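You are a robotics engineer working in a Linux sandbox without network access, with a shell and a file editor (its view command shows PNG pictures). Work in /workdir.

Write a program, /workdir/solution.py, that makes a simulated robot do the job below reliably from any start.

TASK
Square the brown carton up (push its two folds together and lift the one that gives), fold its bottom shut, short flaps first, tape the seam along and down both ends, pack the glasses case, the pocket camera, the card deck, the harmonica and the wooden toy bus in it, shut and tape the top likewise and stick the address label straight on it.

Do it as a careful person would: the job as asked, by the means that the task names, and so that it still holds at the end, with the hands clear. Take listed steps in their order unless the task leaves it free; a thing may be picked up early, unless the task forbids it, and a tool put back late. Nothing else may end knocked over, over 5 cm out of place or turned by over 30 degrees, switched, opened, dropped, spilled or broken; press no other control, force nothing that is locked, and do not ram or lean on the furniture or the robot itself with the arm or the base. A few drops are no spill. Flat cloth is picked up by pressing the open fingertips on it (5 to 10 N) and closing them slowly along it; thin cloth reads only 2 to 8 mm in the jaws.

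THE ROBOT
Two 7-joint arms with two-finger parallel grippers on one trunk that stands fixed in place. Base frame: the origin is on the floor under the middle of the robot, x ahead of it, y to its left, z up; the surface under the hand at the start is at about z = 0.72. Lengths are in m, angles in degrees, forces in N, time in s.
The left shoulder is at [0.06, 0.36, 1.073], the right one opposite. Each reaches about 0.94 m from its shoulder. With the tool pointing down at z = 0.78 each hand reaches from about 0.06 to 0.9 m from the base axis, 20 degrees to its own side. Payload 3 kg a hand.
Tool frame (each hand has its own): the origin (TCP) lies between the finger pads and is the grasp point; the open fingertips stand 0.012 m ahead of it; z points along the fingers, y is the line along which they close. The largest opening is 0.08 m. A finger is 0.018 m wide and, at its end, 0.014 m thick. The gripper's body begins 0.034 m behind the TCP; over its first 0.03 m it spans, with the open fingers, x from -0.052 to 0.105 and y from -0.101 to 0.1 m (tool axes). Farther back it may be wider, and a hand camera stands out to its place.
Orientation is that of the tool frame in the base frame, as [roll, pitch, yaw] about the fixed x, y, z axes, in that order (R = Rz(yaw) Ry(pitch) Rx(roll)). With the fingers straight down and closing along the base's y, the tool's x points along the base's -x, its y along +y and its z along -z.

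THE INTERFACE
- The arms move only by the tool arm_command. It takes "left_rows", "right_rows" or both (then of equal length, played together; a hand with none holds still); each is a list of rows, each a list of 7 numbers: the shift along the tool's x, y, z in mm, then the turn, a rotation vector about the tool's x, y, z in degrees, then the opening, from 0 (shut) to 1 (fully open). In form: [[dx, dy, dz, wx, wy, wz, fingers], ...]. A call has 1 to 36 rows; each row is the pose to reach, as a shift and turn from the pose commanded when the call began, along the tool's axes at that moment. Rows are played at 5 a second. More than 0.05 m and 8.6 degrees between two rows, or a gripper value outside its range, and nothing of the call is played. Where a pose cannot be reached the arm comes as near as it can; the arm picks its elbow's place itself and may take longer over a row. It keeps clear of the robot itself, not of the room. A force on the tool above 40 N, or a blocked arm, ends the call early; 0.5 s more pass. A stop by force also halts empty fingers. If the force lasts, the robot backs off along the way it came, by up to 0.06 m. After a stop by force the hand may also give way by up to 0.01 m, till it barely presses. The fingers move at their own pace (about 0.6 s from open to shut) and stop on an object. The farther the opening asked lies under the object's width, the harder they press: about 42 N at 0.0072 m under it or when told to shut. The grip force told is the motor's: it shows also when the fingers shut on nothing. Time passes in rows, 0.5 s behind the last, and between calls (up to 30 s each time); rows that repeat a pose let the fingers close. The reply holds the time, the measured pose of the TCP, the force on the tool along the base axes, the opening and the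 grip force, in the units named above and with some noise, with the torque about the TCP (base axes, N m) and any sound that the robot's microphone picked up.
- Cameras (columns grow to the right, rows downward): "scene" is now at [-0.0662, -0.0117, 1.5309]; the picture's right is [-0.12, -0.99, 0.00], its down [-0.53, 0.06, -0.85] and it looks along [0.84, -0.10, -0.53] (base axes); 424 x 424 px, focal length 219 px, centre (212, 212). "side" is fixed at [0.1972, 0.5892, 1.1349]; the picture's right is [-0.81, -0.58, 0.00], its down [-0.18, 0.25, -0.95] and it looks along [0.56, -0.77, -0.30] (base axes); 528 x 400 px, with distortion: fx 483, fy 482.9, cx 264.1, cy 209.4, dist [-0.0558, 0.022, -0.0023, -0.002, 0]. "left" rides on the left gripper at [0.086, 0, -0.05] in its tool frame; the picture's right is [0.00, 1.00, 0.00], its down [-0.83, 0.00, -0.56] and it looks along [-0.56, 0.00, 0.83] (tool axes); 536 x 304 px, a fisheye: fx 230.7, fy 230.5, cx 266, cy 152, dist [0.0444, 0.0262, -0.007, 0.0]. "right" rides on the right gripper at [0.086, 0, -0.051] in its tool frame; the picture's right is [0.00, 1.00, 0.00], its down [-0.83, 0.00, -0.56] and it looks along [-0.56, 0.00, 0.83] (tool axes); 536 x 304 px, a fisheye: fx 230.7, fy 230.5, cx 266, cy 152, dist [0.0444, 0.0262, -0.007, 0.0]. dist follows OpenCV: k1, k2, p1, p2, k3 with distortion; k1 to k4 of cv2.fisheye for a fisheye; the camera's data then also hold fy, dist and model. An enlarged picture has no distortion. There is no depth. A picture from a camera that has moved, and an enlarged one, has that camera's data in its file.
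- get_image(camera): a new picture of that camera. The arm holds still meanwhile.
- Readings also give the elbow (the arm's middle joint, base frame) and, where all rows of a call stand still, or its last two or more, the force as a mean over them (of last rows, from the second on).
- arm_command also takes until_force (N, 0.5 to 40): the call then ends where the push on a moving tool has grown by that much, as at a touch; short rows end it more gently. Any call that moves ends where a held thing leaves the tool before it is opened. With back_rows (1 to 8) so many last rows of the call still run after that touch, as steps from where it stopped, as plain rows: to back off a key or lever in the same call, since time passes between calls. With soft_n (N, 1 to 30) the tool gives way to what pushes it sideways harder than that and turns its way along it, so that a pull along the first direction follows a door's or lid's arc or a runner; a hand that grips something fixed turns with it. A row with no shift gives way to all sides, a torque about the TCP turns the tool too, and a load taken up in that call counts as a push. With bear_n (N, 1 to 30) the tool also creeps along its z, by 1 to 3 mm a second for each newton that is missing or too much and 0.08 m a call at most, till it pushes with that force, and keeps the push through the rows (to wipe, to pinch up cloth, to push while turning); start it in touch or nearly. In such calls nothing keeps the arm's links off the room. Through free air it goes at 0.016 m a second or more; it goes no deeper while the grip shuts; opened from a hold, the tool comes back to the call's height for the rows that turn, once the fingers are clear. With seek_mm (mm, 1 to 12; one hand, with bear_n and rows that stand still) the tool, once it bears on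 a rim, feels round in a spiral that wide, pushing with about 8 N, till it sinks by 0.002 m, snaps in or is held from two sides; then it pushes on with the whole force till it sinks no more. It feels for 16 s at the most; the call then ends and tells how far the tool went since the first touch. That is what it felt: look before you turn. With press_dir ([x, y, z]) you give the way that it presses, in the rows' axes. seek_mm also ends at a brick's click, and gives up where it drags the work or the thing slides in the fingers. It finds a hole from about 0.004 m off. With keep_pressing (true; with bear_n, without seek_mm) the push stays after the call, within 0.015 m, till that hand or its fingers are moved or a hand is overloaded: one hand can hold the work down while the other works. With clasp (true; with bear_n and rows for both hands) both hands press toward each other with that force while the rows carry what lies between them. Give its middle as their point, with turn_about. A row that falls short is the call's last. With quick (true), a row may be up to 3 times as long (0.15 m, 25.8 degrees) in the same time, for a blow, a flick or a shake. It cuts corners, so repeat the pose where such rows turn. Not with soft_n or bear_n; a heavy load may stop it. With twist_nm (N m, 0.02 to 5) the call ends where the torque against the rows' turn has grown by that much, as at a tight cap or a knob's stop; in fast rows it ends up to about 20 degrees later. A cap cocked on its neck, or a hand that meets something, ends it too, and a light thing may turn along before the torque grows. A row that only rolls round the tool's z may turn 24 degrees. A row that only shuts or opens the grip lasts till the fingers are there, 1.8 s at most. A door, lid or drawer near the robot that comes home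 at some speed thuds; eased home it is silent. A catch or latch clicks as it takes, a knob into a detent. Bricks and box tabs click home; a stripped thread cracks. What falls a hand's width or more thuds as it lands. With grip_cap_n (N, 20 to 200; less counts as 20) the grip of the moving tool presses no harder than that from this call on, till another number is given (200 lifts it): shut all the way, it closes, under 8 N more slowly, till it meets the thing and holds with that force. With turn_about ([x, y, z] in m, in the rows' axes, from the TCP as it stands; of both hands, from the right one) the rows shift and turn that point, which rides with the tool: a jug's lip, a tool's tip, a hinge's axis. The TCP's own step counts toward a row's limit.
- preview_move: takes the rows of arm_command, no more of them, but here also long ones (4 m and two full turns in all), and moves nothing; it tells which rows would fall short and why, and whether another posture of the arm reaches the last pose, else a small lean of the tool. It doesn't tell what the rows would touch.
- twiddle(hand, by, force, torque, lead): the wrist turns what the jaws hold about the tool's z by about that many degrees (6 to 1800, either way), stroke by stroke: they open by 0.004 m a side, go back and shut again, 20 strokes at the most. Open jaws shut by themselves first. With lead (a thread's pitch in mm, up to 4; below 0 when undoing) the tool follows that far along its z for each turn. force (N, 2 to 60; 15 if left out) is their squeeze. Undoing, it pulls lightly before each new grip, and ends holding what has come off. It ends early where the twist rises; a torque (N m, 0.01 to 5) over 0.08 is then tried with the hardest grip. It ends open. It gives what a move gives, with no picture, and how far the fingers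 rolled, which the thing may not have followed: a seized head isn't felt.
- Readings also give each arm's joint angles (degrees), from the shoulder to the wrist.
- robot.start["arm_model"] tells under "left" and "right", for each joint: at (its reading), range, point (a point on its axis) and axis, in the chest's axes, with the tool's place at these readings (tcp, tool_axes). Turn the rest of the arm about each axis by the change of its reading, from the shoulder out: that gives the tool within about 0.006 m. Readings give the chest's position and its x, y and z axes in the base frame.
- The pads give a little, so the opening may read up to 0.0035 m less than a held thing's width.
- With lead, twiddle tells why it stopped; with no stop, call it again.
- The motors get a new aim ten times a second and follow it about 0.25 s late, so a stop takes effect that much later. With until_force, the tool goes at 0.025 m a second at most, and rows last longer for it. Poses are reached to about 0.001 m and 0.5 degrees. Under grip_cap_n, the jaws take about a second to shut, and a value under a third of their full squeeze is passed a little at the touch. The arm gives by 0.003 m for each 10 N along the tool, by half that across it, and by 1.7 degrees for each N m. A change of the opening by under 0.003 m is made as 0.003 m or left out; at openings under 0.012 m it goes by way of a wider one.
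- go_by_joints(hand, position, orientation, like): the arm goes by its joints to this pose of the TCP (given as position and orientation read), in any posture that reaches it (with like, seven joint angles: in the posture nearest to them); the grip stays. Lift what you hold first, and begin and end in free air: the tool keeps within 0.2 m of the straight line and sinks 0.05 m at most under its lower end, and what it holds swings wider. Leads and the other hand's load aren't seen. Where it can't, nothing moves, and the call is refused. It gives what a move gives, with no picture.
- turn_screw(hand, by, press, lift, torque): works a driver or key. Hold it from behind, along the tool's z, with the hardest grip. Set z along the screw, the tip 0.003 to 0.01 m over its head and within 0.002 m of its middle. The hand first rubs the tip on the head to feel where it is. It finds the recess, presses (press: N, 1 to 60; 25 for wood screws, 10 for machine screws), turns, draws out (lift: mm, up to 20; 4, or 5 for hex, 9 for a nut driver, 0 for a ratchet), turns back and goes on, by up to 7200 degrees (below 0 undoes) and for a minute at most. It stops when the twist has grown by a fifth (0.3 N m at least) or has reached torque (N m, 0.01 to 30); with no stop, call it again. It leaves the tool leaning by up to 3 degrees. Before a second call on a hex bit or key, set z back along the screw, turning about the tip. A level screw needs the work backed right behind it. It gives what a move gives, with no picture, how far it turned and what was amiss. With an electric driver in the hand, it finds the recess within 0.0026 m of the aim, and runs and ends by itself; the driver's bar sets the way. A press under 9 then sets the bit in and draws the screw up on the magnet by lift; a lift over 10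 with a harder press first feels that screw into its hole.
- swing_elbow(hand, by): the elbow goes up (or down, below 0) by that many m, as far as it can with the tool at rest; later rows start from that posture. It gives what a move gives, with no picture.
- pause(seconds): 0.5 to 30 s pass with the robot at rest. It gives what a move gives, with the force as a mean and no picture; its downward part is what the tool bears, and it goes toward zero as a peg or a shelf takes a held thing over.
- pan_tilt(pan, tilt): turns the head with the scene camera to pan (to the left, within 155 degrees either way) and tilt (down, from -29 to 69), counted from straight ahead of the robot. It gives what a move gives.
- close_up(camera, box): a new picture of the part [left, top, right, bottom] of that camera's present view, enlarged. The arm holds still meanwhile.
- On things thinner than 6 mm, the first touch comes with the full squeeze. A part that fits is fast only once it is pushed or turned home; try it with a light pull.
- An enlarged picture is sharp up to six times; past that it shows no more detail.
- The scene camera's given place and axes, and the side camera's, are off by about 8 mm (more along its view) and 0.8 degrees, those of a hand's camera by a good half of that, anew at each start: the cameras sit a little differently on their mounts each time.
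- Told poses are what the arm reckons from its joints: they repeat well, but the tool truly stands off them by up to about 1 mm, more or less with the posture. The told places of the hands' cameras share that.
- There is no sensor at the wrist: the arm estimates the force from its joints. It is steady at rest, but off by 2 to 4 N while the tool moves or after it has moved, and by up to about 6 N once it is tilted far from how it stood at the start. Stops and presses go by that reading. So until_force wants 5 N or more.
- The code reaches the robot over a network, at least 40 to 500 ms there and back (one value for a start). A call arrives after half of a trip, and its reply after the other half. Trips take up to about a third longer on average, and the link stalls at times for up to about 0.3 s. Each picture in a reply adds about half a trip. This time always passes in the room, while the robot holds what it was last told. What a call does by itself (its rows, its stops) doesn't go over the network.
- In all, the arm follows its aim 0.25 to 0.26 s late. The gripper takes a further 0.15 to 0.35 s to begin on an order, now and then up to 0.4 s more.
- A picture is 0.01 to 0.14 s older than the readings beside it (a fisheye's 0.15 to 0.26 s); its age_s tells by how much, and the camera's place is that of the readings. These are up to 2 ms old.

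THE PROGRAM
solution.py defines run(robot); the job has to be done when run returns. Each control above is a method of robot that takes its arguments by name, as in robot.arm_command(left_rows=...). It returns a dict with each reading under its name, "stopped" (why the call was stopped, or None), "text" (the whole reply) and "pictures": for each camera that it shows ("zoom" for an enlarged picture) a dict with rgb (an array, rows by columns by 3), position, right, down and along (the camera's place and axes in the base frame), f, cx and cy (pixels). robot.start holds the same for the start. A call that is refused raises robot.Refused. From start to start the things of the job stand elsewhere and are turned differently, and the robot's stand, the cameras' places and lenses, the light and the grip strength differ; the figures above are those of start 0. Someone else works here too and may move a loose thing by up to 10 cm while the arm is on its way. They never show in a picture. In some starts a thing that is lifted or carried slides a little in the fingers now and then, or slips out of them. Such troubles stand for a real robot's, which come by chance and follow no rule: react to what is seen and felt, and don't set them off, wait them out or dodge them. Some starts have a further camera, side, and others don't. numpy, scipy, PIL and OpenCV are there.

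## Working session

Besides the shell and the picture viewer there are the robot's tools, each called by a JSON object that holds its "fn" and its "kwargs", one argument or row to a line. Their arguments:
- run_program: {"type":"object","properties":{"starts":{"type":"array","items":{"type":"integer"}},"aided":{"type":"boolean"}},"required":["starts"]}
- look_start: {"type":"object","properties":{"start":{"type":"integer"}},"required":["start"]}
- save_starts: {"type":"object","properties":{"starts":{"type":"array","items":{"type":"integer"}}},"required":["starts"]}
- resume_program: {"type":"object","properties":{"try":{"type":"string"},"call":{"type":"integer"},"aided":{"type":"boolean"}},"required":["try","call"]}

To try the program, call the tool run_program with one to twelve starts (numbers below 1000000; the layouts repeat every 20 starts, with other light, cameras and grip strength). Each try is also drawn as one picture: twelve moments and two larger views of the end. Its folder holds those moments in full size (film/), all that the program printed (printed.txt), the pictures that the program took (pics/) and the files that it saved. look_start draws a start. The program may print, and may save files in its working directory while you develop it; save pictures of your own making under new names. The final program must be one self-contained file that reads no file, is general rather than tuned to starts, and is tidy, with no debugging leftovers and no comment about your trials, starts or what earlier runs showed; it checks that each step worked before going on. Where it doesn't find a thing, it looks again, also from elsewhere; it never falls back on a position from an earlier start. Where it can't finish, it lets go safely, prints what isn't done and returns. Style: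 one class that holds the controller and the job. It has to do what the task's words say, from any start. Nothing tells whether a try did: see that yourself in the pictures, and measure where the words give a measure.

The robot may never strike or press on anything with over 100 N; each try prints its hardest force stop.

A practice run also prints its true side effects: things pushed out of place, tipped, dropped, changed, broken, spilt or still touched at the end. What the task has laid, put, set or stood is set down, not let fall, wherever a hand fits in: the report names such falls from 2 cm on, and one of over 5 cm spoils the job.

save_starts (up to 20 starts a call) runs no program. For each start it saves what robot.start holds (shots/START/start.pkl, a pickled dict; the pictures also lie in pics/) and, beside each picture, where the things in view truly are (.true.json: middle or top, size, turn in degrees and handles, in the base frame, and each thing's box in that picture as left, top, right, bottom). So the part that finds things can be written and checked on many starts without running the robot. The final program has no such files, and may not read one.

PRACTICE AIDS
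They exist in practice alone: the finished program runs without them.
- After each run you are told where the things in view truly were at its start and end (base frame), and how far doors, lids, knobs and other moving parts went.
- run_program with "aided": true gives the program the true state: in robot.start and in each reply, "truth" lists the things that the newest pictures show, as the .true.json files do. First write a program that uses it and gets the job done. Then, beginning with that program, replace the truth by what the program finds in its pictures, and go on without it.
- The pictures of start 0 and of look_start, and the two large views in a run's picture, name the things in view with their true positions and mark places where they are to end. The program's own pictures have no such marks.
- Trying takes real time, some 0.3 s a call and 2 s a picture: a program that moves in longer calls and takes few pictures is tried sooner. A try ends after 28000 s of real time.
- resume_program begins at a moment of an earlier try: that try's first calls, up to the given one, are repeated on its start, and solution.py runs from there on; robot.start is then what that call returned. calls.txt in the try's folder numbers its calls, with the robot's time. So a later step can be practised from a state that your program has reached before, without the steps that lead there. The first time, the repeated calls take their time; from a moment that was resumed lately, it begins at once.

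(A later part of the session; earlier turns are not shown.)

```bash
cd /workdir && cat w/dev.py w/mk.py w/lib.py w/lg.sh w/t6.py w/t7.py w/t8.py w/ed.py
```

```text
# ======================================================================= development wrapper
import pickle, base64, time, traceback
np.set_printoptions(precision=4, suppress=True, linewidth=200)
NAMES = {'toy bus': 'wooden toy bus', 'tape gun': 'red tape gun', 'label': 'address label'}
LOG = open('log.txt', 'w')
def log(*a): print(*a, file=LOG, flush=True)
def things(t):
    t = t or []; t = t['things'] if isinstance(t, dict) else t
    return {x['name']: x for x in t}
class Spy:
    def __init__(s, robot, calls): s.r, s.start, s.Refused, s.calls, s.truth, s.pic = robot, robot.start, robot.Refused, calls, {}, None
    def __getattr__(s, name):
        def call(**k):
            try: r = getattr(s.r, name)(**k)
            except s.Refused as e: log('REFUSED', name, e); raise
            s.calls += 1
            if r.get('pictures'): s.truth = things(r.get('truth')); s.pic = list(r['pictures'].values())[0]; log(s.calls, name, k.get('camera')); return r
            who = [f.name for f in traceback.extract_stack()[:-1] if f.name not in ('play', 'move', 'move_hand', 'move_together', 'shift', 'wait', 'set_fingers', 'call', '<lambda>')][-1]
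            o = '%d %s%s t=%.0f' % (s.calls, who, ':wait' if name == 'pause' else '', r.get('t', -1))
            for h in HANDS:
                if h + '_position' in r and (h + '_rows' in k or name == 'pause' or k.get('hand') == h):
                    o += ' |%s p%s F%s g%.4f' % (h[0], np.round(r[h + '_position'], 4), np.round(r[h + '_contact_force'], 0), r[h + '_finger_gap'])
                    if who in ('roll_gun', 'bear_down'): o += ' T%s' % np.round(r[h + '_torque'], 2)
                    if name != 'pause': o += ' q' + ','.join('%d' % q for q in r[h + '_joint angles'])
            extra = [l for l in r['text'].split('\n') if l and not l.startswith(('t:', 'left_', 'right_', 'chest', 'head pan', 'left joints allow', 'right joints allow', 'stops so far', 'hardest press'))]
            log(o + (' ## ' + ' / '.join(extra)[:260] if extra else ''))
            return r
        return call
def true_place(T, name):
    t = T.get(NAMES.get(name, name))
    if not t: return None
    c, yaw = np.array(t['centre']), t['yaw']
    if name == 'tape gun': yaw = wrap(yaw); c = c + rz(yaw) @ [-.048, -.017, 0]
    elif name == 'label': yaw = wrap(yaw, 0, 90)
    else: yaw = wrap(yaw + 90 * (t['size'][0] < t['size'][1]), 90)
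    return np.array([c[0], c[1], yaw])
def true_carton(T, expected, floor):
    g = lambda n: np.array(T['brown carton' + n]['centre']) if 'brown carton' + n in T else None
    F, B, L, R = g(''), g(' back wall'), g(' left wall'), g(' right wall')
    walls = [T[k] for k in ('brown carton left wall', 'brown carton right wall', 'brown carton back wall') if k in T]
    corner = walls[0]['now'] if walls else 90
    if F is None or (B is None and (L is None or R is None)): log('   truth incomplete', [k for k in T if 'carton' in k]); return None, None
    c = (F + B) / 2 if B is not None else (L + R) / 2
    yaw = T['brown carton']['yaw']
    if F[2] < floor + 0.02: return 'lying', np.r_[c[:2], wrap(yaw + 90), corner, 0, 0, 0, 0]
    form = 'inverted' if c[2] > floor + 0.09 else 'upright'
    az = wrap(np.degrees(np.arctan2(*(L - R)[1::-1])) if L is not None and R is not None else yaw, expected[2])
    v = np.r_[c[:2], az, 90, expected[4:]]
    if B is not None:
        d = (B - F) @ rz(az); v[3] = wrap(np.degrees(np.arctan2(d[1], d[0])), 90)
    for n, t in T.items():
        if 'flap' in n and 'carton' in n and 'now' in t and t['pivot'][2] > c[2]:
            d = (np.array(t['pivot']) - c) @ rz(az)
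            v[4 + ((1 if d[0] < 0 else 3) if ('left' in n or 'right' in n) else (0 if d[1] > 0 else 2))] = t['now']
    return form, v
class Dev(CartonJob):
    def __init__(s, robot):
        spy = Spy(robot, CALLS)
        if STATE: s.__dict__.update(pickle.loads(base64.b64decode(STATE))); s.robot = spy
        else: super().__init__(spy); s.serial = 0
        if s.scene is not None: s.scene['green'] = np.zeros(s.scene['shape'], np.float32)
        s.stage = ''
    def steps(s):
        def wrapped(k, name, step):
            def go():
                s.stage = k; log('=====', k, name, 'calls', s.robot.calls)
                d = {a: b for a, b in s.__dict__.items() if a != 'robot'}; d['reading'] = {a: b for a, b in s.reading.items() if a not in ('pictures', 'truth', 'arm_model')}
                if s.scene is not None: d['scene'] = dict(s.scene, rgb=None, green=None, shape=s.scene['green'].shape, blind=[])
                pickle.dump((s.robot.calls, d), open('state_%02d.pkl' % k, 'wb'))
                step()
            return go
        return [(n, wrapped(k, n, f)) for k, (n, f) in enumerate(super().steps()) if FIRST <= k <= LAST]
    def look(s, camera, centre=None, size=None):
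        v = super().look(camera, centre, size); v['truth'] = s.robot.truth; v['call'] = s.robot.calls; v['hands'] = {h: s.measured(h) for h in HANDS}; return v
    def keep(s, tag, views, **k):
        s.serial += 1
        pickle.dump(dict(tag=tag, stage=s.stage, floor=s.floor, form=s.form, carton=s.carton, places=s.places, board=s.board, packed=s.packed,
                         views=[dict(v, rgb=v['rgb'].astype(np.uint8), green=None) for v in views], **k), open('v%03d_%s.pkl' % (s.serial, tag), 'wb'))
        T = {}
        for v in views: T.update(v['truth'])
        return T
    def study(s, views):
        s.keep('survey', views); t = time.process_time(); super().study(views); log('   floor %.4f board' % s.floor, s.board, 'carton', s.carton[:3], '%.1fs' % (time.process_time() - t))
    def touch_floor(s):
        a = s.floor; super().touch_floor(); log('   floor %.4f -> %.4f' % (a, s.floor))
    def find(s, name, views, centre, reach):
        T = {}
        for v in views: T.update(v['truth'])
        if len(views) < 3: s.keep('find', views, name=name, centre=centre, reach=reach)
        t = true_place(T, name)
        if 'things' in TRUE:
            if t is not None: s.places[name] = t
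            log('   true', name, t); return name in s.places
        ok = super().find(name, views, centre, reach); p = s.places.get(name)
        log('   found' if ok else '   NOT FOUND', name, p, 'ERR', None if t is None or p is None else np.round([*(p - t)[:2] * 1e3, wrap((p - t)[2])], 1)); return ok
    def judge_carton(s, views):
        T = s.keep('carton', views); form, v = true_carton(T, s.carton, s.floor) if T else (None, None)
        if 'carton' in TRUE:
            if form: s.form, s.carton = form, v
            log('   true carton', form, v)
        else:
            t = time.process_time(); super().judge_carton(views)
            if form: v = true_carton(T, s.carton, s.floor)[1]
            log('   seen carton', s.form, s.carton, 'ERR', form, None if v is None else np.round((s.carton - v) * [1e3, 1e3, 1, 1, 1, 1, 1, 1], 1), '%.1fs' % (time.process_time() - t))
    def report(s, T, *names):
        for n in names:
            t = T.get(NAMES.get(n, n))
            if t: log('   truth', n, t['centre'], 'yaw', t['yaw'], 'tilt', t['tilt'], t.get('foot_top_z'))
    def see_gun(s):
        v = super().see_gun(); t = s.keep('gun', [v]).get('red tape gun'); p, R, _ = s.measured('right')
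        if t: log('   gun in hand', np.round((np.array(t['centre']) - p) @ R @ grasp_turn(0, -20).T * 1e3), 'slide %.4f' % s.gun_slide)
        return v
    def check_tape(s):
        v = super().check_tape(); T = s.keep('tape', v); log('   sounds', s.sounds[-20:], [k for k in T if 'tape' in k]); return v
    def see_held(s, name):
        v = super().see_held(name); s.report(s.keep('held', [v], name=name), name); return v
    def see_inside(s):
        v = super().see_inside(); s.report(s.keep('inside', [v]), 'brown carton', *s.packed); return v
    def check_label(s):
        super().check_label(); s.report(s.robot.truth, 'label', 'brown carton')
def run(robot):
    try: Dev(robot).run()
    except Exception: log(traceback.format_exc()); raise
#!/usr/bin/env python
"""mk.py [-t carton,things] [-r run stage] [-l last] [-f]  builds solution.py"""
import argparse,glob,pickle,base64
a=argparse.ArgumentParser(); a.add_argument('-t',default=''); a.add_argument('-r',nargs=2); a.add_argument('-l',type=int,default=99); a.add_argument('-f',action='store_true'); a.add_argument('-x'); a=a.parse_args()
src=''.join(open(f).read() for f in sorted(glob.glob('/workdir/w/src/[a-d]_*.py')))
if not a.f:
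    state,calls,first='',0,0
    if a.r:
        first=int(a.r[1]); calls,d=pickle.load(open(f'/workdir/runs/{a.r[0]}/state_{first:02d}.pkl','rb')); state=base64.b64encode(pickle.dumps(d)).decode(); print('resume',a.r[0],'call',calls)
    src+=f'\nTRUE={a.t.split(",")!r}; FIRST={first}; LAST={a.l}; CALLS={calls}\nSTATE={state!r}\n'+open('/workdir/w/dev.py').read()+(open(a.x).read() if a.x else '')
open('/workdir/solution.py','w').write(src); compile(src,'solution.py','exec')
import pickle,glob,sys,time,warnings
warnings.filterwarnings('ignore')
for _f in sorted(glob.glob('/workdir/w/src/[a-d]_*.py')): exec(compile(open(_f).read(),_f,'exec'))
np.set_printoptions(precision=4,suppress=True,linewidth=180)
def things(t):
    t=t or []; t=t['things'] if isinstance(t,dict) else t
    return {x['name']:x for x in t}
def draw(view,solids,others=(),s=2,crop=None,g=0.8,polarity=1,plain=0.3):
    im=cv2.resize((255*(view['rgb']/255)**g).astype(np.uint8),None,fx=s,fy=s,interpolation=cv2.INTER_CUBIC)
    L=outline(view,solids,others)
    if len(L['points']):
        px=(project(view,L['points'])+0.5)*s-0.5
        for p in px: cv2.circle(im,tuple(int(x) for x in np.round(p)),1,(0,255,255),-1)
        if crop:
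            lo=np.maximum(px.min(0)-crop,0).astype(int); hi=(px.max(0)+crop).astype(int); im=im[lo[1]:hi[1],lo[0]:hi[0]]
    return im
def sheet(ims,cols,w=None,out='/workdir/w/v.png'):
    if w: ims=[cv2.resize(i,None,fx=w/max(i.shape[:2]),fy=w/max(i.shape[:2]),interpolation=cv2.INTER_AREA) for i in ims]
    rows=[ims[i:i+cols] for i in range(0,len(ims),cols)]
    R=[np.hstack([np.pad(i,((0,max(j.shape[0] for j in r)-i.shape[0]+2),(0,2),(0,0))) for i in r]) for r in rows]
    W=max(r.shape[1] for r in R); M=np.vstack([np.pad(r,((0,0),(0,W-r.shape[1]),(0,0))) for r in R]); cv2.imwrite(out,M[...,::-1]); print(M.shape)
def ortho(view,c,reach,z,cell=0.0005,tick=0.01,g=0.8):
    grid,P=plan_of([view],c,reach,z,lambda v:v['green'],cell); im=lookup(view['rgb'],project(view,grid)); im=np.ascontiguousarray((255*(im/255)**g).astype(np.uint8)[::-1,::-1])
    H,W=im.shape[:2]; x1,y1=grid[-1,-1,:2]
    for x in np.arange(-40,41)*tick:
        for y in np.arange(-60,61)*tick:
            r,k=int(round((x1-c[0]-x)/cell)),int(round((y1-c[1]-y)/cell))
            if 0<=r<H and 0<=k<W:
                im[r,k]=(0,255,255)
                if round(x/tick)%5==0 and round(y/tick)%5==0: cv2.circle(im,(k,r),2,(255,0,255),-1)
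    return im
def load(f):
    D=pickle.load(open(f,'rb'))
    for v in D['views']:
        v['green']=make_view(v['camera'],dict(rgb=v['rgb'],position=v['eye'],right=v['axes'][:,0],down=v['axes'][:,1],along=v['axes'][:,2],f=1,cx=0,cy=0))['green']; v['rgb']=v['rgb'].astype(np.float32)
    D['T']={}
    for v in D['views']: D['T'].update(v['truth'])
    D['file']=f.split('runs/')[-1]
    return D
def log(*a): pass
exec('NAMES ='+open('/workdir/w/dev.py').read().split('NAMES =')[1].split('\n')[0])
exec('def true_place'+open('/workdir/w/dev.py').read().split('def true_place')[1].split('class Dev')[0])
#!/bin/bash
# lg.sh RUNDIR pattern : compact log lines
grep -E "$2" /workdir/runs/$1/log.txt | grep -v ":wait" | sed -E 's/ t=[0-9]+//; s/\[ +/[/g; s/ +/ /g; s/\. / /g; s/\.\]/]/g; s/0\.([0-9]{3})[0-9]* /.\1 /g; s/; the commanded pose.*//' | cut -c1-${3:-170}
exec(open('/workdir/w/lib.py').read())
ims=[]
for f in sys.argv[1:]:
    D=load(f); form,v=true_carton(D['T'],D['carton'],D['floor']); print(D['file'],D['stage'],form,v)
    row=[draw(w,[carton_body(form,v,D['floor'])],s=1,g=.7) for w in D['views']]
    row=[cv2.resize(r,None,fx=250/r.shape[0],fy=250/r.shape[0],interpolation=cv2.INTER_AREA) for r in row]
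    ims.append(np.hstack(row))
sheet(ims,1)
exec(open('/workdir/w/lib.py').read())
ims=[]
for f in sys.argv[3:]:
    D=load(f)
    for w in D['views']:
        r=(255*(w['rgb']/255)**.7).astype(np.uint8); h=int(sys.argv[2]); ims.append(cv2.resize(r,None,fx=h/r.shape[0],fy=h/r.shape[0],interpolation=cv2.INTER_AREA))
sheet(ims,int(sys.argv[1]))
exec(open('/workdir/w/lib.py').read())
ims=[]
for f in sys.argv[1:]:
    D=load(f); c=D['carton']; top=at(c,D['floor']+MIDDLE[D['form']]+CREASE_LONG+CARD/2); a,b=heading(c[2]),heading(c[2]+90)
    for w,s in zip(D['views'],(1,-1)):
        d,y=np.mgrid[-.01:.11:.001,-.09:.09:.001]
        P=top+a*s*(HALF_LONG+CARD)+b*y[...,None]-UP*d[...,None]
        im=lookup(w['rgb'],project(w,P)); m=np.median(im[30:],(0,1)); 
        sm=cv2.GaussianBlur(im,(0,0),2); sat=(sm[...,0]-sm[...,2])/(sm[...,0]+sm[...,2]+1)
        ims.append(np.clip(im/m.max()*140,0,255).astype(np.uint8)); ims.append(np.repeat(np.clip((sat-np.median(sat[30:]))*600+100,0,255).astype(np.uint8)[...,None],3,2))
        print(D['file'],s,m,np.round((sat[:,75:105].mean(1)-np.r_['1',sat[:,35:58],sat[:,122:145]].mean(1))[15::10],2))
sheet([cv2.resize(i,None,fx=1.6,fy=1.6) for i in ims],4)
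def edit(p,*pairs):
    p='/workdir/w/src/'+p if '/' not in p else p
    s=open(p).read()
    for a,b in pairs:
        assert s.count(a)==1,(s.count(a),a)
        s=s.replace(a,b)
    open(p,'w').write(s)
def between(p,a,b,new):
    p='/workdir/w/src/'+p if '/' not in p else p
    s=open(p).read(); assert s.count(a)==1,(s.count(a),a); i=s.index(a); j=s.index(b,i) if b else len(s)
    open(p,'w').write(s[:i]+new+s[j:])
```

```bash
cd /workdir && python w/mk.py -t carton,things
```

```text
(no output)
```

{"fn": "run_program", "kwargs": {
  "starts": [0,2,5,11,14,17],
  "aided": true
}}

```text
start 0: the program ran to its end; ended at 978 s after 487 calls; force stops 0; side effects: none; picture: runs/076_start0/film.png
truly, at the start (base frame, m): brown carton middle [0.716, -0.115, 0.731], turned -91.0 degrees; glasses case middle [0.886, 0.111, 0.746], turned -91.0 degrees; brown carton inside top [0.671, -0.114, 0.812], turned -91.0 degrees; pocket camera middle [0.788, 0.188, 0.743], turned -91.0 degrees; card deck middle [0.785, 0.067, 0.738], turned -91.0 degrees; harmonica middle [0.676, 0.116, 0.739], turned -91.0 degrees; wooden toy bus middle [0.697, -0.47, 0.746], turned -91.0 degrees; address label middle [0.827, -0.483, 0.804], turned -91.0 degrees; brown carton back bottom flap middle [0.62, -0.273, 0.74], turned to 0.0 degrees (shut 90.0, open 0.0); brown carton right bottom flap middle [0.624, -0.303, 0.734], turned to -0.0 degrees (shut 90.0, open 0.0); brown carton back wall middle [0.712, -0.275, 0.74], turned to 178.0 degrees (shut 90.0, open 0.0); brown carton front bottom flap middle [0.624, -0.113, 0.731], turned to 0.0 degrees (shut 90.0, open 0.0); green work board middle [0.743, -0.216, 0.724], turned -91.0 degrees; brown carton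 left bottom flap middle [0.629, -0.083, 0.737], turned to 0.0 degrees (shut 90.0, open 0.0); brown carton back top flap middle [0.803, -0.277, 0.74], turned to 0.0 degrees (shut 90.0, open 0.0); brown carton left wall middle [0.716, -0.085, 0.737], turned to 2.0 degrees (shut 90.0, open 0.0)
truly, at the end (base frame, m): brown carton middle [0.668, -0.24, 0.781], turned 154.0 degrees; glasses case middle [0.707, -0.165, 0.749], turned 64.0 degrees; brown carton inside top [0.704, -0.166, 0.737], turned 154.0 degrees; pocket camera middle [0.637, -0.124, 0.75], turned 61.0 degrees; card deck middle [0.779, -0.202, 0.746], turned 63.0 degrees; harmonica middle [0.706, -0.164, 0.81], turned 63.0 degrees; wooden toy bus middle [0.704, -0.163, 0.783], turned 63.0 degrees; address label middle [0.827, -0.483, 0.804], turned -91.0 degrees; brown carton back top flap middle [0.725, -0.13, 0.832], turned to 90.3 degrees (shut 90.0, open 0.0); brown carton right top flap middle [0.641, -0.136, 0.828], turned to 90.0 degrees (shut 90.0, open 0.0); brown carton left top flap middle [0.77, -0.197, 0.828], turned to 90.0 degrees (shut 90.0, open 0.0); brown carton back wall middle [0.742, -0.094, 0.781], turned to 88.8 degrees (shut 90.0, open 0.0); brown carton front top flap middle [0.686, -0.203, 0.832], turned to 90.2 degrees (shut 90.0, open 0.0); brown carton right wall middle [0.605, -0.118, 0.781], turned to 91.1 degrees (shut 90.0, open 0.0); brown carton left wall middle [0.806, -0.215, 0.781], turned to 91.1 degrees (shut 90.0, open 0.0); brown carton back bottom flap middle [0.725, -0.13, 0.731], turned to 90.0 degrees (shut 90.0, open 0.0)
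truly, parts that move: brown carton back bottom flap turns from 90 (shut) to 0 (open) degrees: 0 at the start, 0 to 90.3 on the way, 90 at the end; brown carton right bottom flap turns from 90 (shut) to 0 (open) degrees: -0 at the start, -0 to 145.1 on the way, 89.7 at the end; brown carton back wall turns from 90 (shut) to 0 (open) degrees: 178 at the start, 45 to 178 on the way, 88.8 at the end; brown carton front bottom flap turns from 90 (shut) to 0 (open) degrees: 0 at the start, -2.7 to 90.3 on the way, 90 at the end; brown carton left bottom flap turns from 90 (shut) to 0 (open) degrees: 0 at the start, 0 to 143 on the way, 89.7 at the end; brown carton back top flap turns from 90 (shut) to 0 (open) degrees: 0 at the start, -69.9 to 90.3 on the way, 90.3 at the end; brown carton left wall turns from 90 (shut) to 0 (open) degrees: 2 at the start, 2 to 100 on the way, 91.1 at the end; top bedroom chest drawer slides from 0 (shut) to 313 (open) mm: 0 at the start, 0 to 0 on the way, 0 at the end
Gave up (right hand out of reach, approached as far as the arm can: row 13 (row 13: joint 5 at its end (1 is at the shoulder); short by 0.012 m and 3.0 degrees)). Not done: tape the top; stick the label on; take the hands away.

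start 2: the program ran to its end; ended at 1077 s after 513 calls; force stops 0; side effects: none; picture: runs/076_start2/film.png
truly, at the start (base frame, m): brown carton middle [0.711, -0.132, 0.731], turned -91.0 degrees; glasses case middle [0.881, 0.093, 0.746], turned -91.0 degrees; brown carton inside top [0.666, -0.131, 0.812], turned -91.0 degrees; pocket camera middle [0.783, 0.171, 0.743], turned -91.0 degrees; card deck middle [0.78, 0.05, 0.738], turned -91.0 degrees; harmonica middle [0.671, 0.099, 0.739], turned -91.0 degrees; wooden toy bus middle [0.692, -0.487, 0.746], turned -91.0 degrees; address label middle [0.821, -0.5, 0.804], turned -91.0 degrees; brown carton back bottom flap middle [0.615, -0.29, 0.74], turned to 0.0 degrees (shut 90.0, open 0.0); brown carton right bottom flap middle [0.619, -0.32, 0.734], turned to -0.0 degrees (shut 90.0, open 0.0); brown carton back wall middle [0.707, -0.292, 0.74], turned to 178.0 degrees (shut 90.0, open 0.0); brown carton left bottom flap middle [0.624, -0.1, 0.737], turned to 0.0 degrees (shut 90.0, open 0.0); brown carton front bottom flap middle [0.619, -0.13, 0.731], turned to 0.0 degrees (shut 90.0, open 0.0); brown carton left wall middle [0.711, -0.102, 0.737], turned to 2.0 degrees (shut 90.0, open 0.0); green work board middle [0.738, -0.233, 0.724], turned -91.0 degrees; brown carton back top flap middle [0.798, -0.294, 0.74], turned to 0.0 degrees (shut 90.0, open 0.0)
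truly, at the end (base frame, m): brown carton middle [0.669, -0.243, 0.781], turned 155.0 degrees; glasses case middle [0.705, -0.166, 0.749], turned 64.0 degrees; brown carton inside top [0.704, -0.169, 0.737], turned 155.0 degrees; pocket camera middle [0.634, -0.13, 0.75], turned 63.0 degrees; card deck middle [0.778, -0.202, 0.746], turned 65.0 degrees; harmonica middle [0.705, -0.166, 0.81], turned 63.0 degrees; wooden toy bus middle [0.706, -0.168, 0.783], turned 64.0 degrees; address label middle [0.822, -0.5, 0.804], turned -91.0 degrees; brown carton back top flap middle [0.721, -0.131, 0.832], turned to 90.3 degrees (shut 90.0, open 0.0); brown carton right top flap middle [0.639, -0.138, 0.828], turned to 90.0 degrees (shut 90.0, open 0.0); brown carton left top flap middle [0.768, -0.199, 0.828], turned to 90.0 degrees (shut 90.0, open 0.0); brown carton back wall middle [0.738, -0.094, 0.781], turned to 90.5 degrees (shut 90.0, open 0.0); brown carton front top flap middle [0.687, -0.206, 0.832], turned to 90.2 degrees (shut 90.0, open 0.0); brown carton right wall middle [0.603, -0.12, 0.781], turned to 89.5 degrees (shut 90.0, open 0.0); brown carton left wall middle [0.805, -0.216, 0.781], turned to 89.5 degrees (shut 90.0, open 0.0); brown carton back bottom flap middle [0.721, -0.131, 0.731], turned to 90.0 degrees (shut 90.0, open 0.0)
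truly, parts that move: brown carton back bottom flap turns from 90 (shut) to 0 (open) degrees: 0 at the start, 0 to 90.3 on the way, 90 at the end; brown carton right bottom flap turns from 90 (shut) to 0 (open) degrees: -0 at the start, -0 to 145 on the way, 89.7 at the end; brown carton back wall turns from 90 (shut) to 0 (open) degrees: 178 at the start, 45.3 to 178 on the way, 90.5 at the end; brown carton left bottom flap turns from 90 (shut) to 0 (open) degrees: 0 at the start, 0 to 144.1 on the way, 89.7 at the end; brown carton front bottom flap turns from 90 (shut) to 0 (open) degrees: 0 at the start, -2.7 to 90.3 on the way, 90 at the end; brown carton left wall turns from 90 (shut) to 0 (open) degrees: 2 at the start, 2 to 100.9 on the way, 89.5 at the end; brown carton back top flap turns from 90 (shut) to 0 (open) degrees: 0 at the start, -71 to 90.3 on the way, 90.3 at the end; top bedroom chest drawer slides from 0 (shut) to 313 (open) mm: 0 at the start, 0 to 0 on the way, 0 at the end
Trying again: stopped in row 6 (left hand): the force on the tool changed by as much as was asked; the commanded pose now lies on the row's line, as far along as the tool got
Gave up (stopped in row 4 (right hand): the arm was blocked (forearm on something outside); the commanded pose is now the measured one). Not done: tape the top; stick the label on; take the hands away.

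start 5: the program ran to its end; ended at 334 s after 147 calls; force stops 0; side effects: none; picture: runs/076_start5/film.png
truly, at the start (base frame, m): brown carton middle [0.701, -0.136, 0.731], turned -90.0 degrees; glasses case middle [0.864, 0.095, 0.746], turned -90.0 degrees; brown carton inside top [0.656, -0.136, 0.812], turned -90.0 degrees; pocket camera middle [0.764, 0.169, 0.743], turned -90.0 degrees; card deck middle [0.765, 0.048, 0.738], turned -90.0 degrees; harmonica middle [0.654, 0.094, 0.739], turned -90.0 degrees; wooden toy bus middle [0.694, -0.491, 0.746], turned -90.0 degrees; address label middle [0.824, -0.5, 0.804], turned -90.0 degrees; brown carton back bottom flap middle [0.611, -0.297, 0.74], turned to 0.0 degrees (shut 90.0, open 0.0); brown carton right bottom flap middle [0.615, -0.327, 0.734], turned to -0.0 degrees (shut 90.0, open 0.0); brown carton front bottom flap middle [0.61, -0.137, 0.731], turned to 0.0 degrees (shut 90.0, open 0.0); brown carton back wall middle [0.702, -0.296, 0.74], turned to 178.0 degrees (shut 90.0, open 0.0); brown carton left bottom flap middle [0.613, -0.107, 0.737], turned to 0.0 degrees (shut 90.0, open 0.0); green work board middle [0.732, -0.236, 0.724], turned -90.0 degrees; brown carton left wall middle [0.701, -0.106, 0.737], turned to 2.0 degrees (shut 90.0, open 0.0); brown carton back top flap middle [0.794, -0.295, 0.74], turned to 0.0 degrees (shut 90.0, open 0.0)
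truly, at the end (base frame, m): brown carton middle [0.674, -0.251, 0.86], turned -24.0 degrees; glasses case middle [0.864, 0.095, 0.746], turned -90.0 degrees; brown carton inside top [0.707, -0.176, 0.905], turned -24.0 degrees; pocket camera middle [0.764, 0.169, 0.743], turned -90.0 degrees; card deck middle [0.765, 0.048, 0.738], turned -90.0 degrees; harmonica middle [0.654, 0.094, 0.739], turned -90.0 degrees; wooden toy bus middle [0.607, -0.472, 0.746], turned -92.0 degrees; address label middle [0.824, -0.5, 0.804], turned -90.0 degrees; brown carton back bottom flap middle [0.719, -0.136, 0.911], turned to 90.3 degrees (shut 90.0, open 0.0); brown carton left bottom flap middle [0.64, -0.145, 0.907], turned to 90.0 degrees (shut 90.0, open 0.0); brown carton right bottom flap middle [0.769, -0.205, 0.907], turned to 90.0 degrees (shut 90.0, open 0.0); brown carton back wall middle [0.735, -0.099, 0.86], turned to 88.1 degrees (shut 90.0, open 0.0); brown carton front bottom flap middle [0.69, -0.214, 0.911], turned to 90.3 degrees (shut 90.0, open 0.0); brown carton left wall middle [0.602, -0.129, 0.86], turned to 91.9 degrees (shut 90.0, open 0.0); brown carton right wall middle [0.807, -0.22, 0.86], turned to 91.9 degrees (shut 90.0, open 0.0); brown carton back top flap middle [0.735, -0.1, 0.769], turned to 0.7 degrees (shut 90.0, open 0.0)
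truly, parts that move: brown carton back bottom flap turns from 90 (shut) to 0 (open) degrees: 0 at the start, 0 to 90.3 on the way, 90.3 at the end; brown carton right bottom flap turns from 90 (shut) to 0 (open) degrees: -0 at the start, -0 to 143.9 on the way, 90 at the end; brown carton front bottom flap turns from 90 (shut) to 0 (open) degrees: 0 at the start, -2.7 to 90.3 on the way, 90.3 at the end; brown carton back wall turns from 90 (shut) to 0 (open) degrees: 178 at the start, 45.5 to 178 on the way, 88.1 at the end; brown carton left bottom flap turns from 90 (shut) to 0 (open) degrees: 0 at the start, 0 to 144.4 on the way, 90 at the end; brown carton left wall turns from 90 (shut) to 0 (open) degrees: 2 at the start, 2 to 134.5 on the way, 91.9 at the end; brown carton back top flap turns from 90 (shut) to 0 (open) degrees: 0 at the start, -0.1 to 1.7 on the way, 0.7 at the end; top bedroom chest drawer slides from 0 (shut) to 313 (open) mm: 0 at the start, 0 to 0 on the way, 0 at the end
Gave up (right hand out of reach, approached as far as the arm can: row 16 (row 16: joint 5 at its end (1 is at the shoulder); short by 0.009 m and 2.0 degrees)). Not done: tape the bottom; set it upright; spread its long flaps; turn it for packing; pack the card deck; pack the pocket camera; pack the glasses case; pack the toy bus; pack the harmonica; fold the short top flaps; turn it for taping; fold the long top flaps; tape the top; stick the label on; take the hands away.

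start 11: the program ran to its end; ended at 315 s after 151 calls; force stops 0; side effects: parcel gun is still touched; picture: runs/076_start11/film.png
truly, at the start (base frame, m): brown carton middle [0.72, -0.096, 0.731], turned -92.0 degrees; glasses case middle [0.894, 0.127, 0.746], turned -92.0 degrees; brown carton inside top [0.675, -0.095, 0.812], turned -92.0 degrees; pocket camera middle [0.797, 0.206, 0.743], turned -92.0 degrees; card deck middle [0.792, 0.085, 0.738], turned -92.0 degrees; harmonica middle [0.684, 0.135, 0.739], turned -92.0 degrees; wooden toy bus middle [0.696, -0.451, 0.746], turned -92.0 degrees; address label middle [0.826, -0.466, 0.804], turned -92.0 degrees; brown carton back bottom flap middle [0.623, -0.253, 0.74], turned to 0.0 degrees (shut 90.0, open 0.0); brown carton right bottom flap middle [0.625, -0.283, 0.734], turned to -0.0 degrees (shut 90.0, open 0.0); brown carton back wall middle [0.714, -0.256, 0.74], turned to 178.0 degrees (shut 90.0, open 0.0); green work board middle [0.746, -0.198, 0.724], turned -92.0 degrees; brown carton front bottom flap middle [0.629, -0.093, 0.731], turned to 0.0 degrees (shut 90.0, open 0.0); brown carton back top flap middle [0.805, -0.26, 0.74], turned to 0.0 degrees (shut 90.0, open 0.0); brown carton left bottom flap middle [0.634, -0.063, 0.737], turned to 0.0 degrees (shut 90.0, open 0.0); brown carton left wall middle [0.721, -0.066, 0.737], turned to 2.0 degrees (shut 90.0, open 0.0)
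truly, at the end (base frame, m): brown carton middle [0.672, -0.249, 0.86], turned -23.0 degrees; glasses case middle [0.894, 0.127, 0.746], turned -92.0 degrees; brown carton inside top [0.704, -0.173, 0.905], turned -23.0 degrees; pocket camera middle [0.797, 0.206, 0.743], turned -92.0 degrees; card deck middle [0.792, 0.085, 0.738], turned -92.0 degrees; harmonica middle [0.684, 0.135, 0.739], turned -92.0 degrees; wooden toy bus middle [0.696, -0.451, 0.746], turned -92.0 degrees; address label middle [0.826, -0.466, 0.804], turned -92.0 degrees; red tape gun middle [0.555, -0.183, 1.039], turned -43.0 degrees; brown carton back bottom flap middle [0.715, -0.133, 0.911], turned to 90.3 degrees (shut 90.0, open 0.0); brown carton left bottom flap middle [0.637, -0.143, 0.907], turned to 90.0 degrees (shut 90.0, open 0.0); brown carton right bottom flap middle [0.767, -0.201, 0.907], turned to 90.0 degrees (shut 90.0, open 0.0); brown carton back wall middle [0.731, -0.096, 0.86], turned to 88.2 degrees (shut 90.0, open 0.0); brown carton front bottom flap middle [0.688, -0.211, 0.911], turned to 90.2 degrees (shut 90.0, open 0.0); brown carton left wall middle [0.599, -0.129, 0.86], turned to 91.8 degrees (shut 90.0, open 0.0); brown carton back top flap middle [0.731, -0.096, 0.769], turned to 0.6 degrees (shut 90.0, open 0.0)
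truly, parts that move: brown carton back bottom flap turns from 90 (shut) to 0 (open) degrees: 0 at the start, 0 to 90.3 on the way, 90.3 at the end; brown carton right bottom flap turns from 90 (shut) to 0 (open) degrees: -0 at the start, -0 to 144.8 on the way, 90 at the end; brown carton back wall turns from 90 (shut) to 0 (open) degrees: 178 at the start, 45.7 to 178 on the way, 88.2 at the end; brown carton front bottom flap turns from 90 (shut) to 0 (open) degrees: 0 at the start, -2.7 to 90.3 on the way, 90.2 at the end; brown carton back top flap turns from 90 (shut) to 0 (open) degrees: 0 at the start, -0.1 to 1.5 on the way, 0.6 at the end; brown carton left bottom flap turns from 90 (shut) to 0 (open) degrees: 0 at the start, 0 to 143.3 on the way, 90 at the end; brown carton left wall turns from 90 (shut) to 0 (open) degrees: 2 at the start, 2 to 100.5 on the way, 91.8 at the end; top bedroom chest drawer slides from 0 (shut) to 313 (open) mm: 0 at the start, 0 to 0 on the way, 0 at the end
Gave up (stopped in row 2 (right hand): the arm was blocked (forearm on something outside); the commanded pose is now the measured one). Not done: tape the bottom; set it upright; spread its long flaps; turn it for packing; pack the card deck; pack the pocket camera; pack the glasses case; pack the toy bus; pack the harmonica; fold the short top flaps; turn it for taping; fold the long top flaps; tape the top; stick the label on; take the hands away.

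start 14: the program ran to its end; ended at 313 s after 147 calls; force stops 0; side effects: none; picture: runs/076_start14/film.png
truly, at the start (base frame, m): brown carton middle [0.717, -0.096, 0.731], turned -92.0 degrees; glasses case middle [0.889, 0.129, 0.746], turned -92.0 degrees; brown carton inside top [0.672, -0.094, 0.812], turned -92.0 degrees; pocket camera middle [0.791, 0.207, 0.743], turned -92.0 degrees; card deck middle [0.787, 0.086, 0.738], turned -92.0 degrees; harmonica middle [0.679, 0.136, 0.739], turned -92.0 degrees; wooden toy bus middle [0.696, -0.45, 0.746], turned -92.0 degrees; address label middle [0.825, -0.464, 0.804], turned -92.0 degrees; brown carton back bottom flap middle [0.621, -0.253, 0.74], turned to 0.0 degrees (shut 90.0, open 0.0); brown carton back wall middle [0.712, -0.255, 0.74], turned to 178.0 degrees (shut 90.0, open 0.0); brown carton front bottom flap middle [0.625, -0.093, 0.731], turned to 0.0 degrees (shut 90.0, open 0.0); brown carton left bottom flap middle [0.63, -0.063, 0.737], turned to 0.0 degrees (shut 90.0, open 0.0); green work board middle [0.744, -0.196, 0.724], turned -92.0 degrees; brown carton back top flap middle [0.803, -0.258, 0.74], turned to 0.0 degrees (shut 90.0, open 0.0); brown carton left wall middle [0.718, -0.065, 0.737], turned to 2.0 degrees (shut 90.0, open 0.0); small soap dish middle [0.785, 0.43, 0.732], turned -90.0 degrees
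truly, at the end (base frame, m): brown carton middle [0.672, -0.253, 0.86], turned -25.0 degrees; glasses case middle [0.889, 0.129, 0.746], turned -92.0 degrees; brown carton inside top [0.706, -0.179, 0.905], turned -25.0 degrees; pocket camera middle [0.791, 0.207, 0.743], turned -92.0 degrees; card deck middle [0.787, 0.086, 0.738], turned -92.0 degrees; harmonica middle [0.679, 0.136, 0.739], turned -92.0 degrees; wooden toy bus middle [0.696, -0.45, 0.746], turned -92.0 degrees; address label middle [0.825, -0.464, 0.804], turned -92.0 degrees; brown carton back bottom flap middle [0.717, -0.139, 0.911], turned to 90.3 degrees (shut 90.0, open 0.0); brown carton left bottom flap middle [0.639, -0.146, 0.907], turned to 90.0 degrees (shut 90.0, open 0.0); brown carton right bottom flap middle [0.767, -0.208, 0.907], turned to 90.0 degrees (shut 90.0, open 0.0); brown carton back wall middle [0.734, -0.102, 0.86], turned to 87.8 degrees (shut 90.0, open 0.0); brown carton front bottom flap middle [0.689, -0.216, 0.911], turned to 90.2 degrees (shut 90.0, open 0.0); brown carton left wall middle [0.601, -0.131, 0.86], turned to 92.2 degrees (shut 90.0, open 0.0); brown carton right wall middle [0.805, -0.224, 0.86], turned to 92.2 degrees (shut 90.0, open 0.0); brown carton back top flap middle [0.734, -0.102, 0.769], turned to 0.5 degrees (shut 90.0, open 0.0)
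truly, parts that move: brown carton back bottom flap turns from 90 (shut) to 0 (open) degrees: 0 at the start, 0 to 90.3 on the way, 90.3 at the end; brown carton back wall turns from 90 (shut) to 0 (open) degrees: 178 at the start, 45.5 to 178 on the way, 87.8 at the end; brown carton front bottom flap turns from 90 (shut) to 0 (open) degrees: 0 at the start, -2.7 to 90.3 on the way, 90.2 at the end; brown carton left bottom flap turns from 90 (shut) to 0 (open) degrees: 0 at the start, 0 to 143.3 on the way, 90 at the end; brown carton back top flap turns from 90 (shut) to 0 (open) degrees: 0 at the start, 0 to 1.9 on the way, 0.5 at the end; brown carton left wall turns from 90 (shut) to 0 (open) degrees: 2 at the start, 2 to 100.6 on the way, 92.2 at the end; top bedroom chest drawer slides from 0 (shut) to 313 (open) mm: 0 at the start, 0 to 0 on the way, 0 at the end; brown carton right bottom flap turns from 90 (shut) to 0 (open) degrees: -0 at the start, -0 to 145.6 on the way, 90 at the end
Gave up (right hand out of reach, approached as far as the arm can: row 16 (row 16: joint 5 at its end (1 is at the shoulder); short by 0.012 m and 2.0 degrees)). Not done: tape the bottom; set it upright; spread its long flaps; turn it for packing; pack the card deck; pack the pocket camera; pack the glasses case; pack the toy bus; pack the harmonica; fold the short top flaps; turn it for taping; fold the long top flaps; tape the top; stick the label on; take the hands away.

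start 17: the program ran to its end; ended at 955 s after 488 calls; force stops 0; side effects: none; picture: runs/076_start17/film.png
truly, at the start (base frame, m): brown carton middle [0.709, -0.138, 0.731], turned -90.0 degrees; glasses case middle [0.876, 0.091, 0.746], turned -90.0 degrees; brown carton inside top [0.665, -0.138, 0.812], turned -90.0 degrees; pocket camera middle [0.776, 0.166, 0.743], turned -90.0 degrees; card deck middle [0.775, 0.045, 0.738], turned -90.0 degrees; harmonica middle [0.666, 0.092, 0.739], turned -90.0 degrees; wooden toy bus middle [0.697, -0.493, 0.746], turned -90.0 degrees; address label middle [0.827, -0.504, 0.804], turned -90.0 degrees; brown carton back bottom flap middle [0.617, -0.297, 0.74], turned to 0.0 degrees (shut 90.0, open 0.0); brown carton back wall middle [0.708, -0.298, 0.74], turned to 178.0 degrees (shut 90.0, open 0.0); brown carton front bottom flap middle [0.618, -0.138, 0.731], turned to 0.0 degrees (shut 90.0, open 0.0); brown carton left bottom flap middle [0.622, -0.107, 0.737], turned to 0.0 degrees (shut 90.0, open 0.0); green work board middle [0.739, -0.238, 0.724], turned -90.0 degrees; brown carton left wall middle [0.71, -0.108, 0.737], turned to 2.0 degrees (shut 90.0, open 0.0); brown carton back top flap middle [0.8, -0.299, 0.74], turned to 0.0 degrees (shut 90.0, open 0.0); brown carton front top flap middle [0.801, -0.139, 0.731], turned to 0.0 degrees (shut 90.0, open 0.0)
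truly, at the end (base frame, m): brown carton middle [0.669, -0.242, 0.781], turned 154.0 degrees; glasses case middle [0.708, -0.166, 0.749], turned 63.0 degrees; brown carton inside top [0.704, -0.168, 0.737], turned 154.0 degrees; pocket camera middle [0.635, -0.129, 0.75], turned 61.0 degrees; card deck middle [0.78, -0.201, 0.746], turned 63.0 degrees; harmonica middle [0.709, -0.168, 0.81], turned 63.0 degrees; wooden toy bus middle [0.709, -0.167, 0.783], turned 64.0 degrees; address label middle [0.827, -0.504, 0.804], turned -90.0 degrees; brown carton back top flap middle [0.725, -0.132, 0.832], turned to 90.3 degrees (shut 90.0, open 0.0); brown carton right top flap middle [0.641, -0.138, 0.828], turned to 90.0 degrees (shut 90.0, open 0.0); brown carton left top flap middle [0.77, -0.199, 0.828], turned to 90.0 degrees (shut 90.0, open 0.0); brown carton back wall middle [0.742, -0.095, 0.781], turned to 89.0 degrees (shut 90.0, open 0.0); brown carton front top flap middle [0.686, -0.205, 0.832], turned to 90.2 degrees (shut 90.0, open 0.0); brown carton right wall middle [0.605, -0.12, 0.781], turned to 91.0 degrees (shut 90.0, open 0.0); brown carton left wall middle [0.806, -0.217, 0.781], turned to 91.0 degrees (shut 90.0, open 0.0); brown carton back bottom flap middle [0.725, -0.132, 0.731], turned to 90.0 degrees (shut 90.0, open 0.0)
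truly, parts that move: brown carton back bottom flap turns from 90 (shut) to 0 (open) degrees: 0 at the start, 0 to 90.3 on the way, 90 at the end; brown carton back wall turns from 90 (shut) to 0 (open) degrees: 178 at the start, 46 to 178 on the way, 89 at the end; brown carton front bottom flap turns from 90 (shut) to 0 (open) degrees: 0 at the start, -2.7 to 90.3 on the way, 90 at the end; brown carton left bottom flap turns from 90 (shut) to 0 (open) degrees: 0 at the start, 0 to 145.1 on the way, 89.7 at the end; brown carton left wall turns from 90 (shut) to 0 (open) degrees: 2 at the start, 2 to 98.7 on the way, 91 at the end; brown carton back top flap turns from 90 (shut) to 0 (open) degrees: 0 at the start, -69.6 to 90.3 on the way, 90.3 at the end; brown carton front top flap turns from 90 (shut) to 0 (open) degrees: 0 at the start, -70.6 to 90.3 on the way, 90.2 at the end; top bedroom chest drawer slides from 0 (shut) to 313 (open) mm: 0 at the start, 0 to 0 on the way, 0 at the end
Gave up (right hand out of reach, approached as far as the arm can: row 13 (row 13: joint 5 at its end (1 is at the shoulder); short by 0.01 m and 3.0 degrees)). Not done: tape the top; stick the label on; take the hands away.
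```

```bash
cd /workdir; for s in 5 11; do echo == $s; grep -E "roll_gun|draw_tape|put_gun|back_off|true carton" runs/076_start$s/log.txt | tail -14 | sed -E 's/ t=[0-9]+//; s/\[ +/[/g; s/ +/ /g; s/; the commanded pose.*//' | cut -c1-260; done
```

```text
== 5
125 roll_gun |r p[0.7131 -0.1775 1.1131] F[1. -1. 4.] g0.0220 T[0.17 -0.69 0.16] q7,10,0,113,92,50,50 ## heard: rip, rip, rip
128 draw_tape |l p[0.7277 -0.1163 0.9472] F[1. -1. -1.] g0.0717 q23,61,4,48,49,70,78
135 roll_gun |r p[0.5631 -0.1095 1.1058] F[-1. -2. 3.] g0.0220 T[0.21 -0.88 0.1 ] q13,-10,7,139,114,38,22 ## heard: rip, rip, rip
136 roll_gun |r p[0.4427 -0.0547 1.0215] F[-2. -2. -3.] g0.0220 T[0. 0.05 0.35] q12,-15,24,158,163,48,-51 ## right hand out of reach, approached as far as the arm can: row 16 (row 16: joint 5 at its end (1 is at the shoulder); short by 0.009 m and 2.0 degrees)
137 put_gun_back |r p[0.6856 -0.6488 0.8568] F[-1. -1. -5.] g0.0220 q-22,34,-2,108,26,20,-47 ## heard: snap
138 put_gun_back |r p[0.6863 -0.6485 0.783 ] F[0. -1. -4.] g0.0220 q-25,44,1,104,28,14,-51
140 put_gun_back |r p[0.6869 -0.6478 0.7593] F[2. -0. 1.] g0.0561 q-25,47,2,103,28,13,-51
141 put_gun_back |r p[0.6652 -0.5495 1.0272] F[-0. -1. -1.] g0.0561 q-12,9,-6,119,13,32,-28
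142 back_off |l p[0.7292 -0.1152 0.9274] F[0. 0. 3.] g0.0799 q23,63,5,47,49,70,77
143 back_off |l p[0.7384 -0.0869 0.9421] F[1. -1. 0.] g0.0799 q21,61,4,50,48,72,76
144 back_off |l p[0.7384 -0.0866 1.0526] F[2. 0. -2.] g0.0799 q20,56,5,43,46,79,85
145 back_off |r p[0.6658 -0.5486 1.0276] F[-1. -1. -0.] g0.0660 q-12,9,-6,119,13,32,-27
146 back_off |r p[0.6508 -0.5488 1.0651] F[0. 0. -1.] g0.0660 q-12,4,-6,120,11,36,-26
147 back_off |r p[0.651 -0.5488 1.065 ] F[1. 0. -1.] g0.0660 q-12,4,-6,120,11,36,-26
== 11
136 roll_gun |r p[0.5603 -0.1118 1.1072] F[2. -3. 6.] g0.0220 T[0.26 -0.58 -0.15] q15,-11,5,139,112,39,22 ## heard: rip, rip, rip
137 roll_gun |r p[0.432 -0.0561 1.0016] F[-0. -2. -2.] g0.0220 T[0.24 0.14 -0.25] q82,-16,-50,159,163,49,-74
138 roll_gun |r p[0.4389 -0.0589 1.0019] F[-6. -1. -3.] g0.0242 T[0.39 0.6 -0.28] q81,-15,-49,159,162,52,-77 ## heard: rip
139 roll_gun |r p[0.439 -0.0587 0.9592] F[-5. 0. -2.] g0.0242 T[0.25 0.52 -0.21] q92,-3,-59,160,163,63,-72 ## heard: rip
140 roll_gun |r p[0.4303 -0.0556 0.9645] F[-0. -2. -3.] g0.0242 T[0.34 0.06 -0.34] q91,-8,-58,160,164,57,-69
141 roll_gun |r p[0.5101 -0.0897 1.1746] F[-0. -2. -3.] g0.0230 T[0.19 0.3 -0.2 ] q95,-39,-56,131,139,-1,-29 ## heard: snap
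144 draw_tape |r p[0.5274 -0.1544 1.1705] F[-0. -1. -2.] g0.0220 q96,-53,-60,131,129,-12,-31 ## the right forearm leant on something, up to 114 N / stopped in row 4 (right hand): the arm was blocked (forearm on something outside)
145 put_gun_back |r p[0.5282 -0.1583 1.1691] F[1. -1. -3.] g0.0220 q96,-53,-60,131,128,-13,-31 ## the right forearm leant on something, up to 46 N / stopped in row 2 (right hand): the arm was blocked (forearm on something outside)
146 back_off |l p[0.7277 -0.1135 0.9277] F[2. -0. -2.] g0.0800 q24,61,2,51,52,69,76 ## the right forearm leant on something, up to 13 N
147 back_off |l p[0.7374 -0.0839 0.9527] F[1. -0. -2.] g0.0800 q22,58,1,53,52,71,76 ## the right forearm leant on something, up to 4 N
148 back_off |l p[0.737 -0.0833 1.062 ] F[2. -0. -2.] g0.0800 q21,53,2,47,49,78,84
149 back_off |r p[0.527 -0.1565 1.1662] F[0. -4. 3.] g0.0340 q97,-53,-60,131,128,-13,-31 ## the right forearm leant on something, up to 41 N / stopped in row 2 (right hand): the arm was blocked (forearm on something outside)
150 back_off |r p[0.5251 -0.1566 1.1634] F[-0. -3. 2.] g0.0337 q97,-53,-60,131,128,-13,-31 ## the right forearm leant on something, up to 43 N / stopped in row 2 (right hand): the arm was blocked (forearm on something outside)
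151 back_off |r p[0.5252 -0.1568 1.1618] F[-0. -3. 2.] g0.0336 q97,-53,-60,131,128,-14,-31 ## the right forearm leant on something, up to 29 N
```

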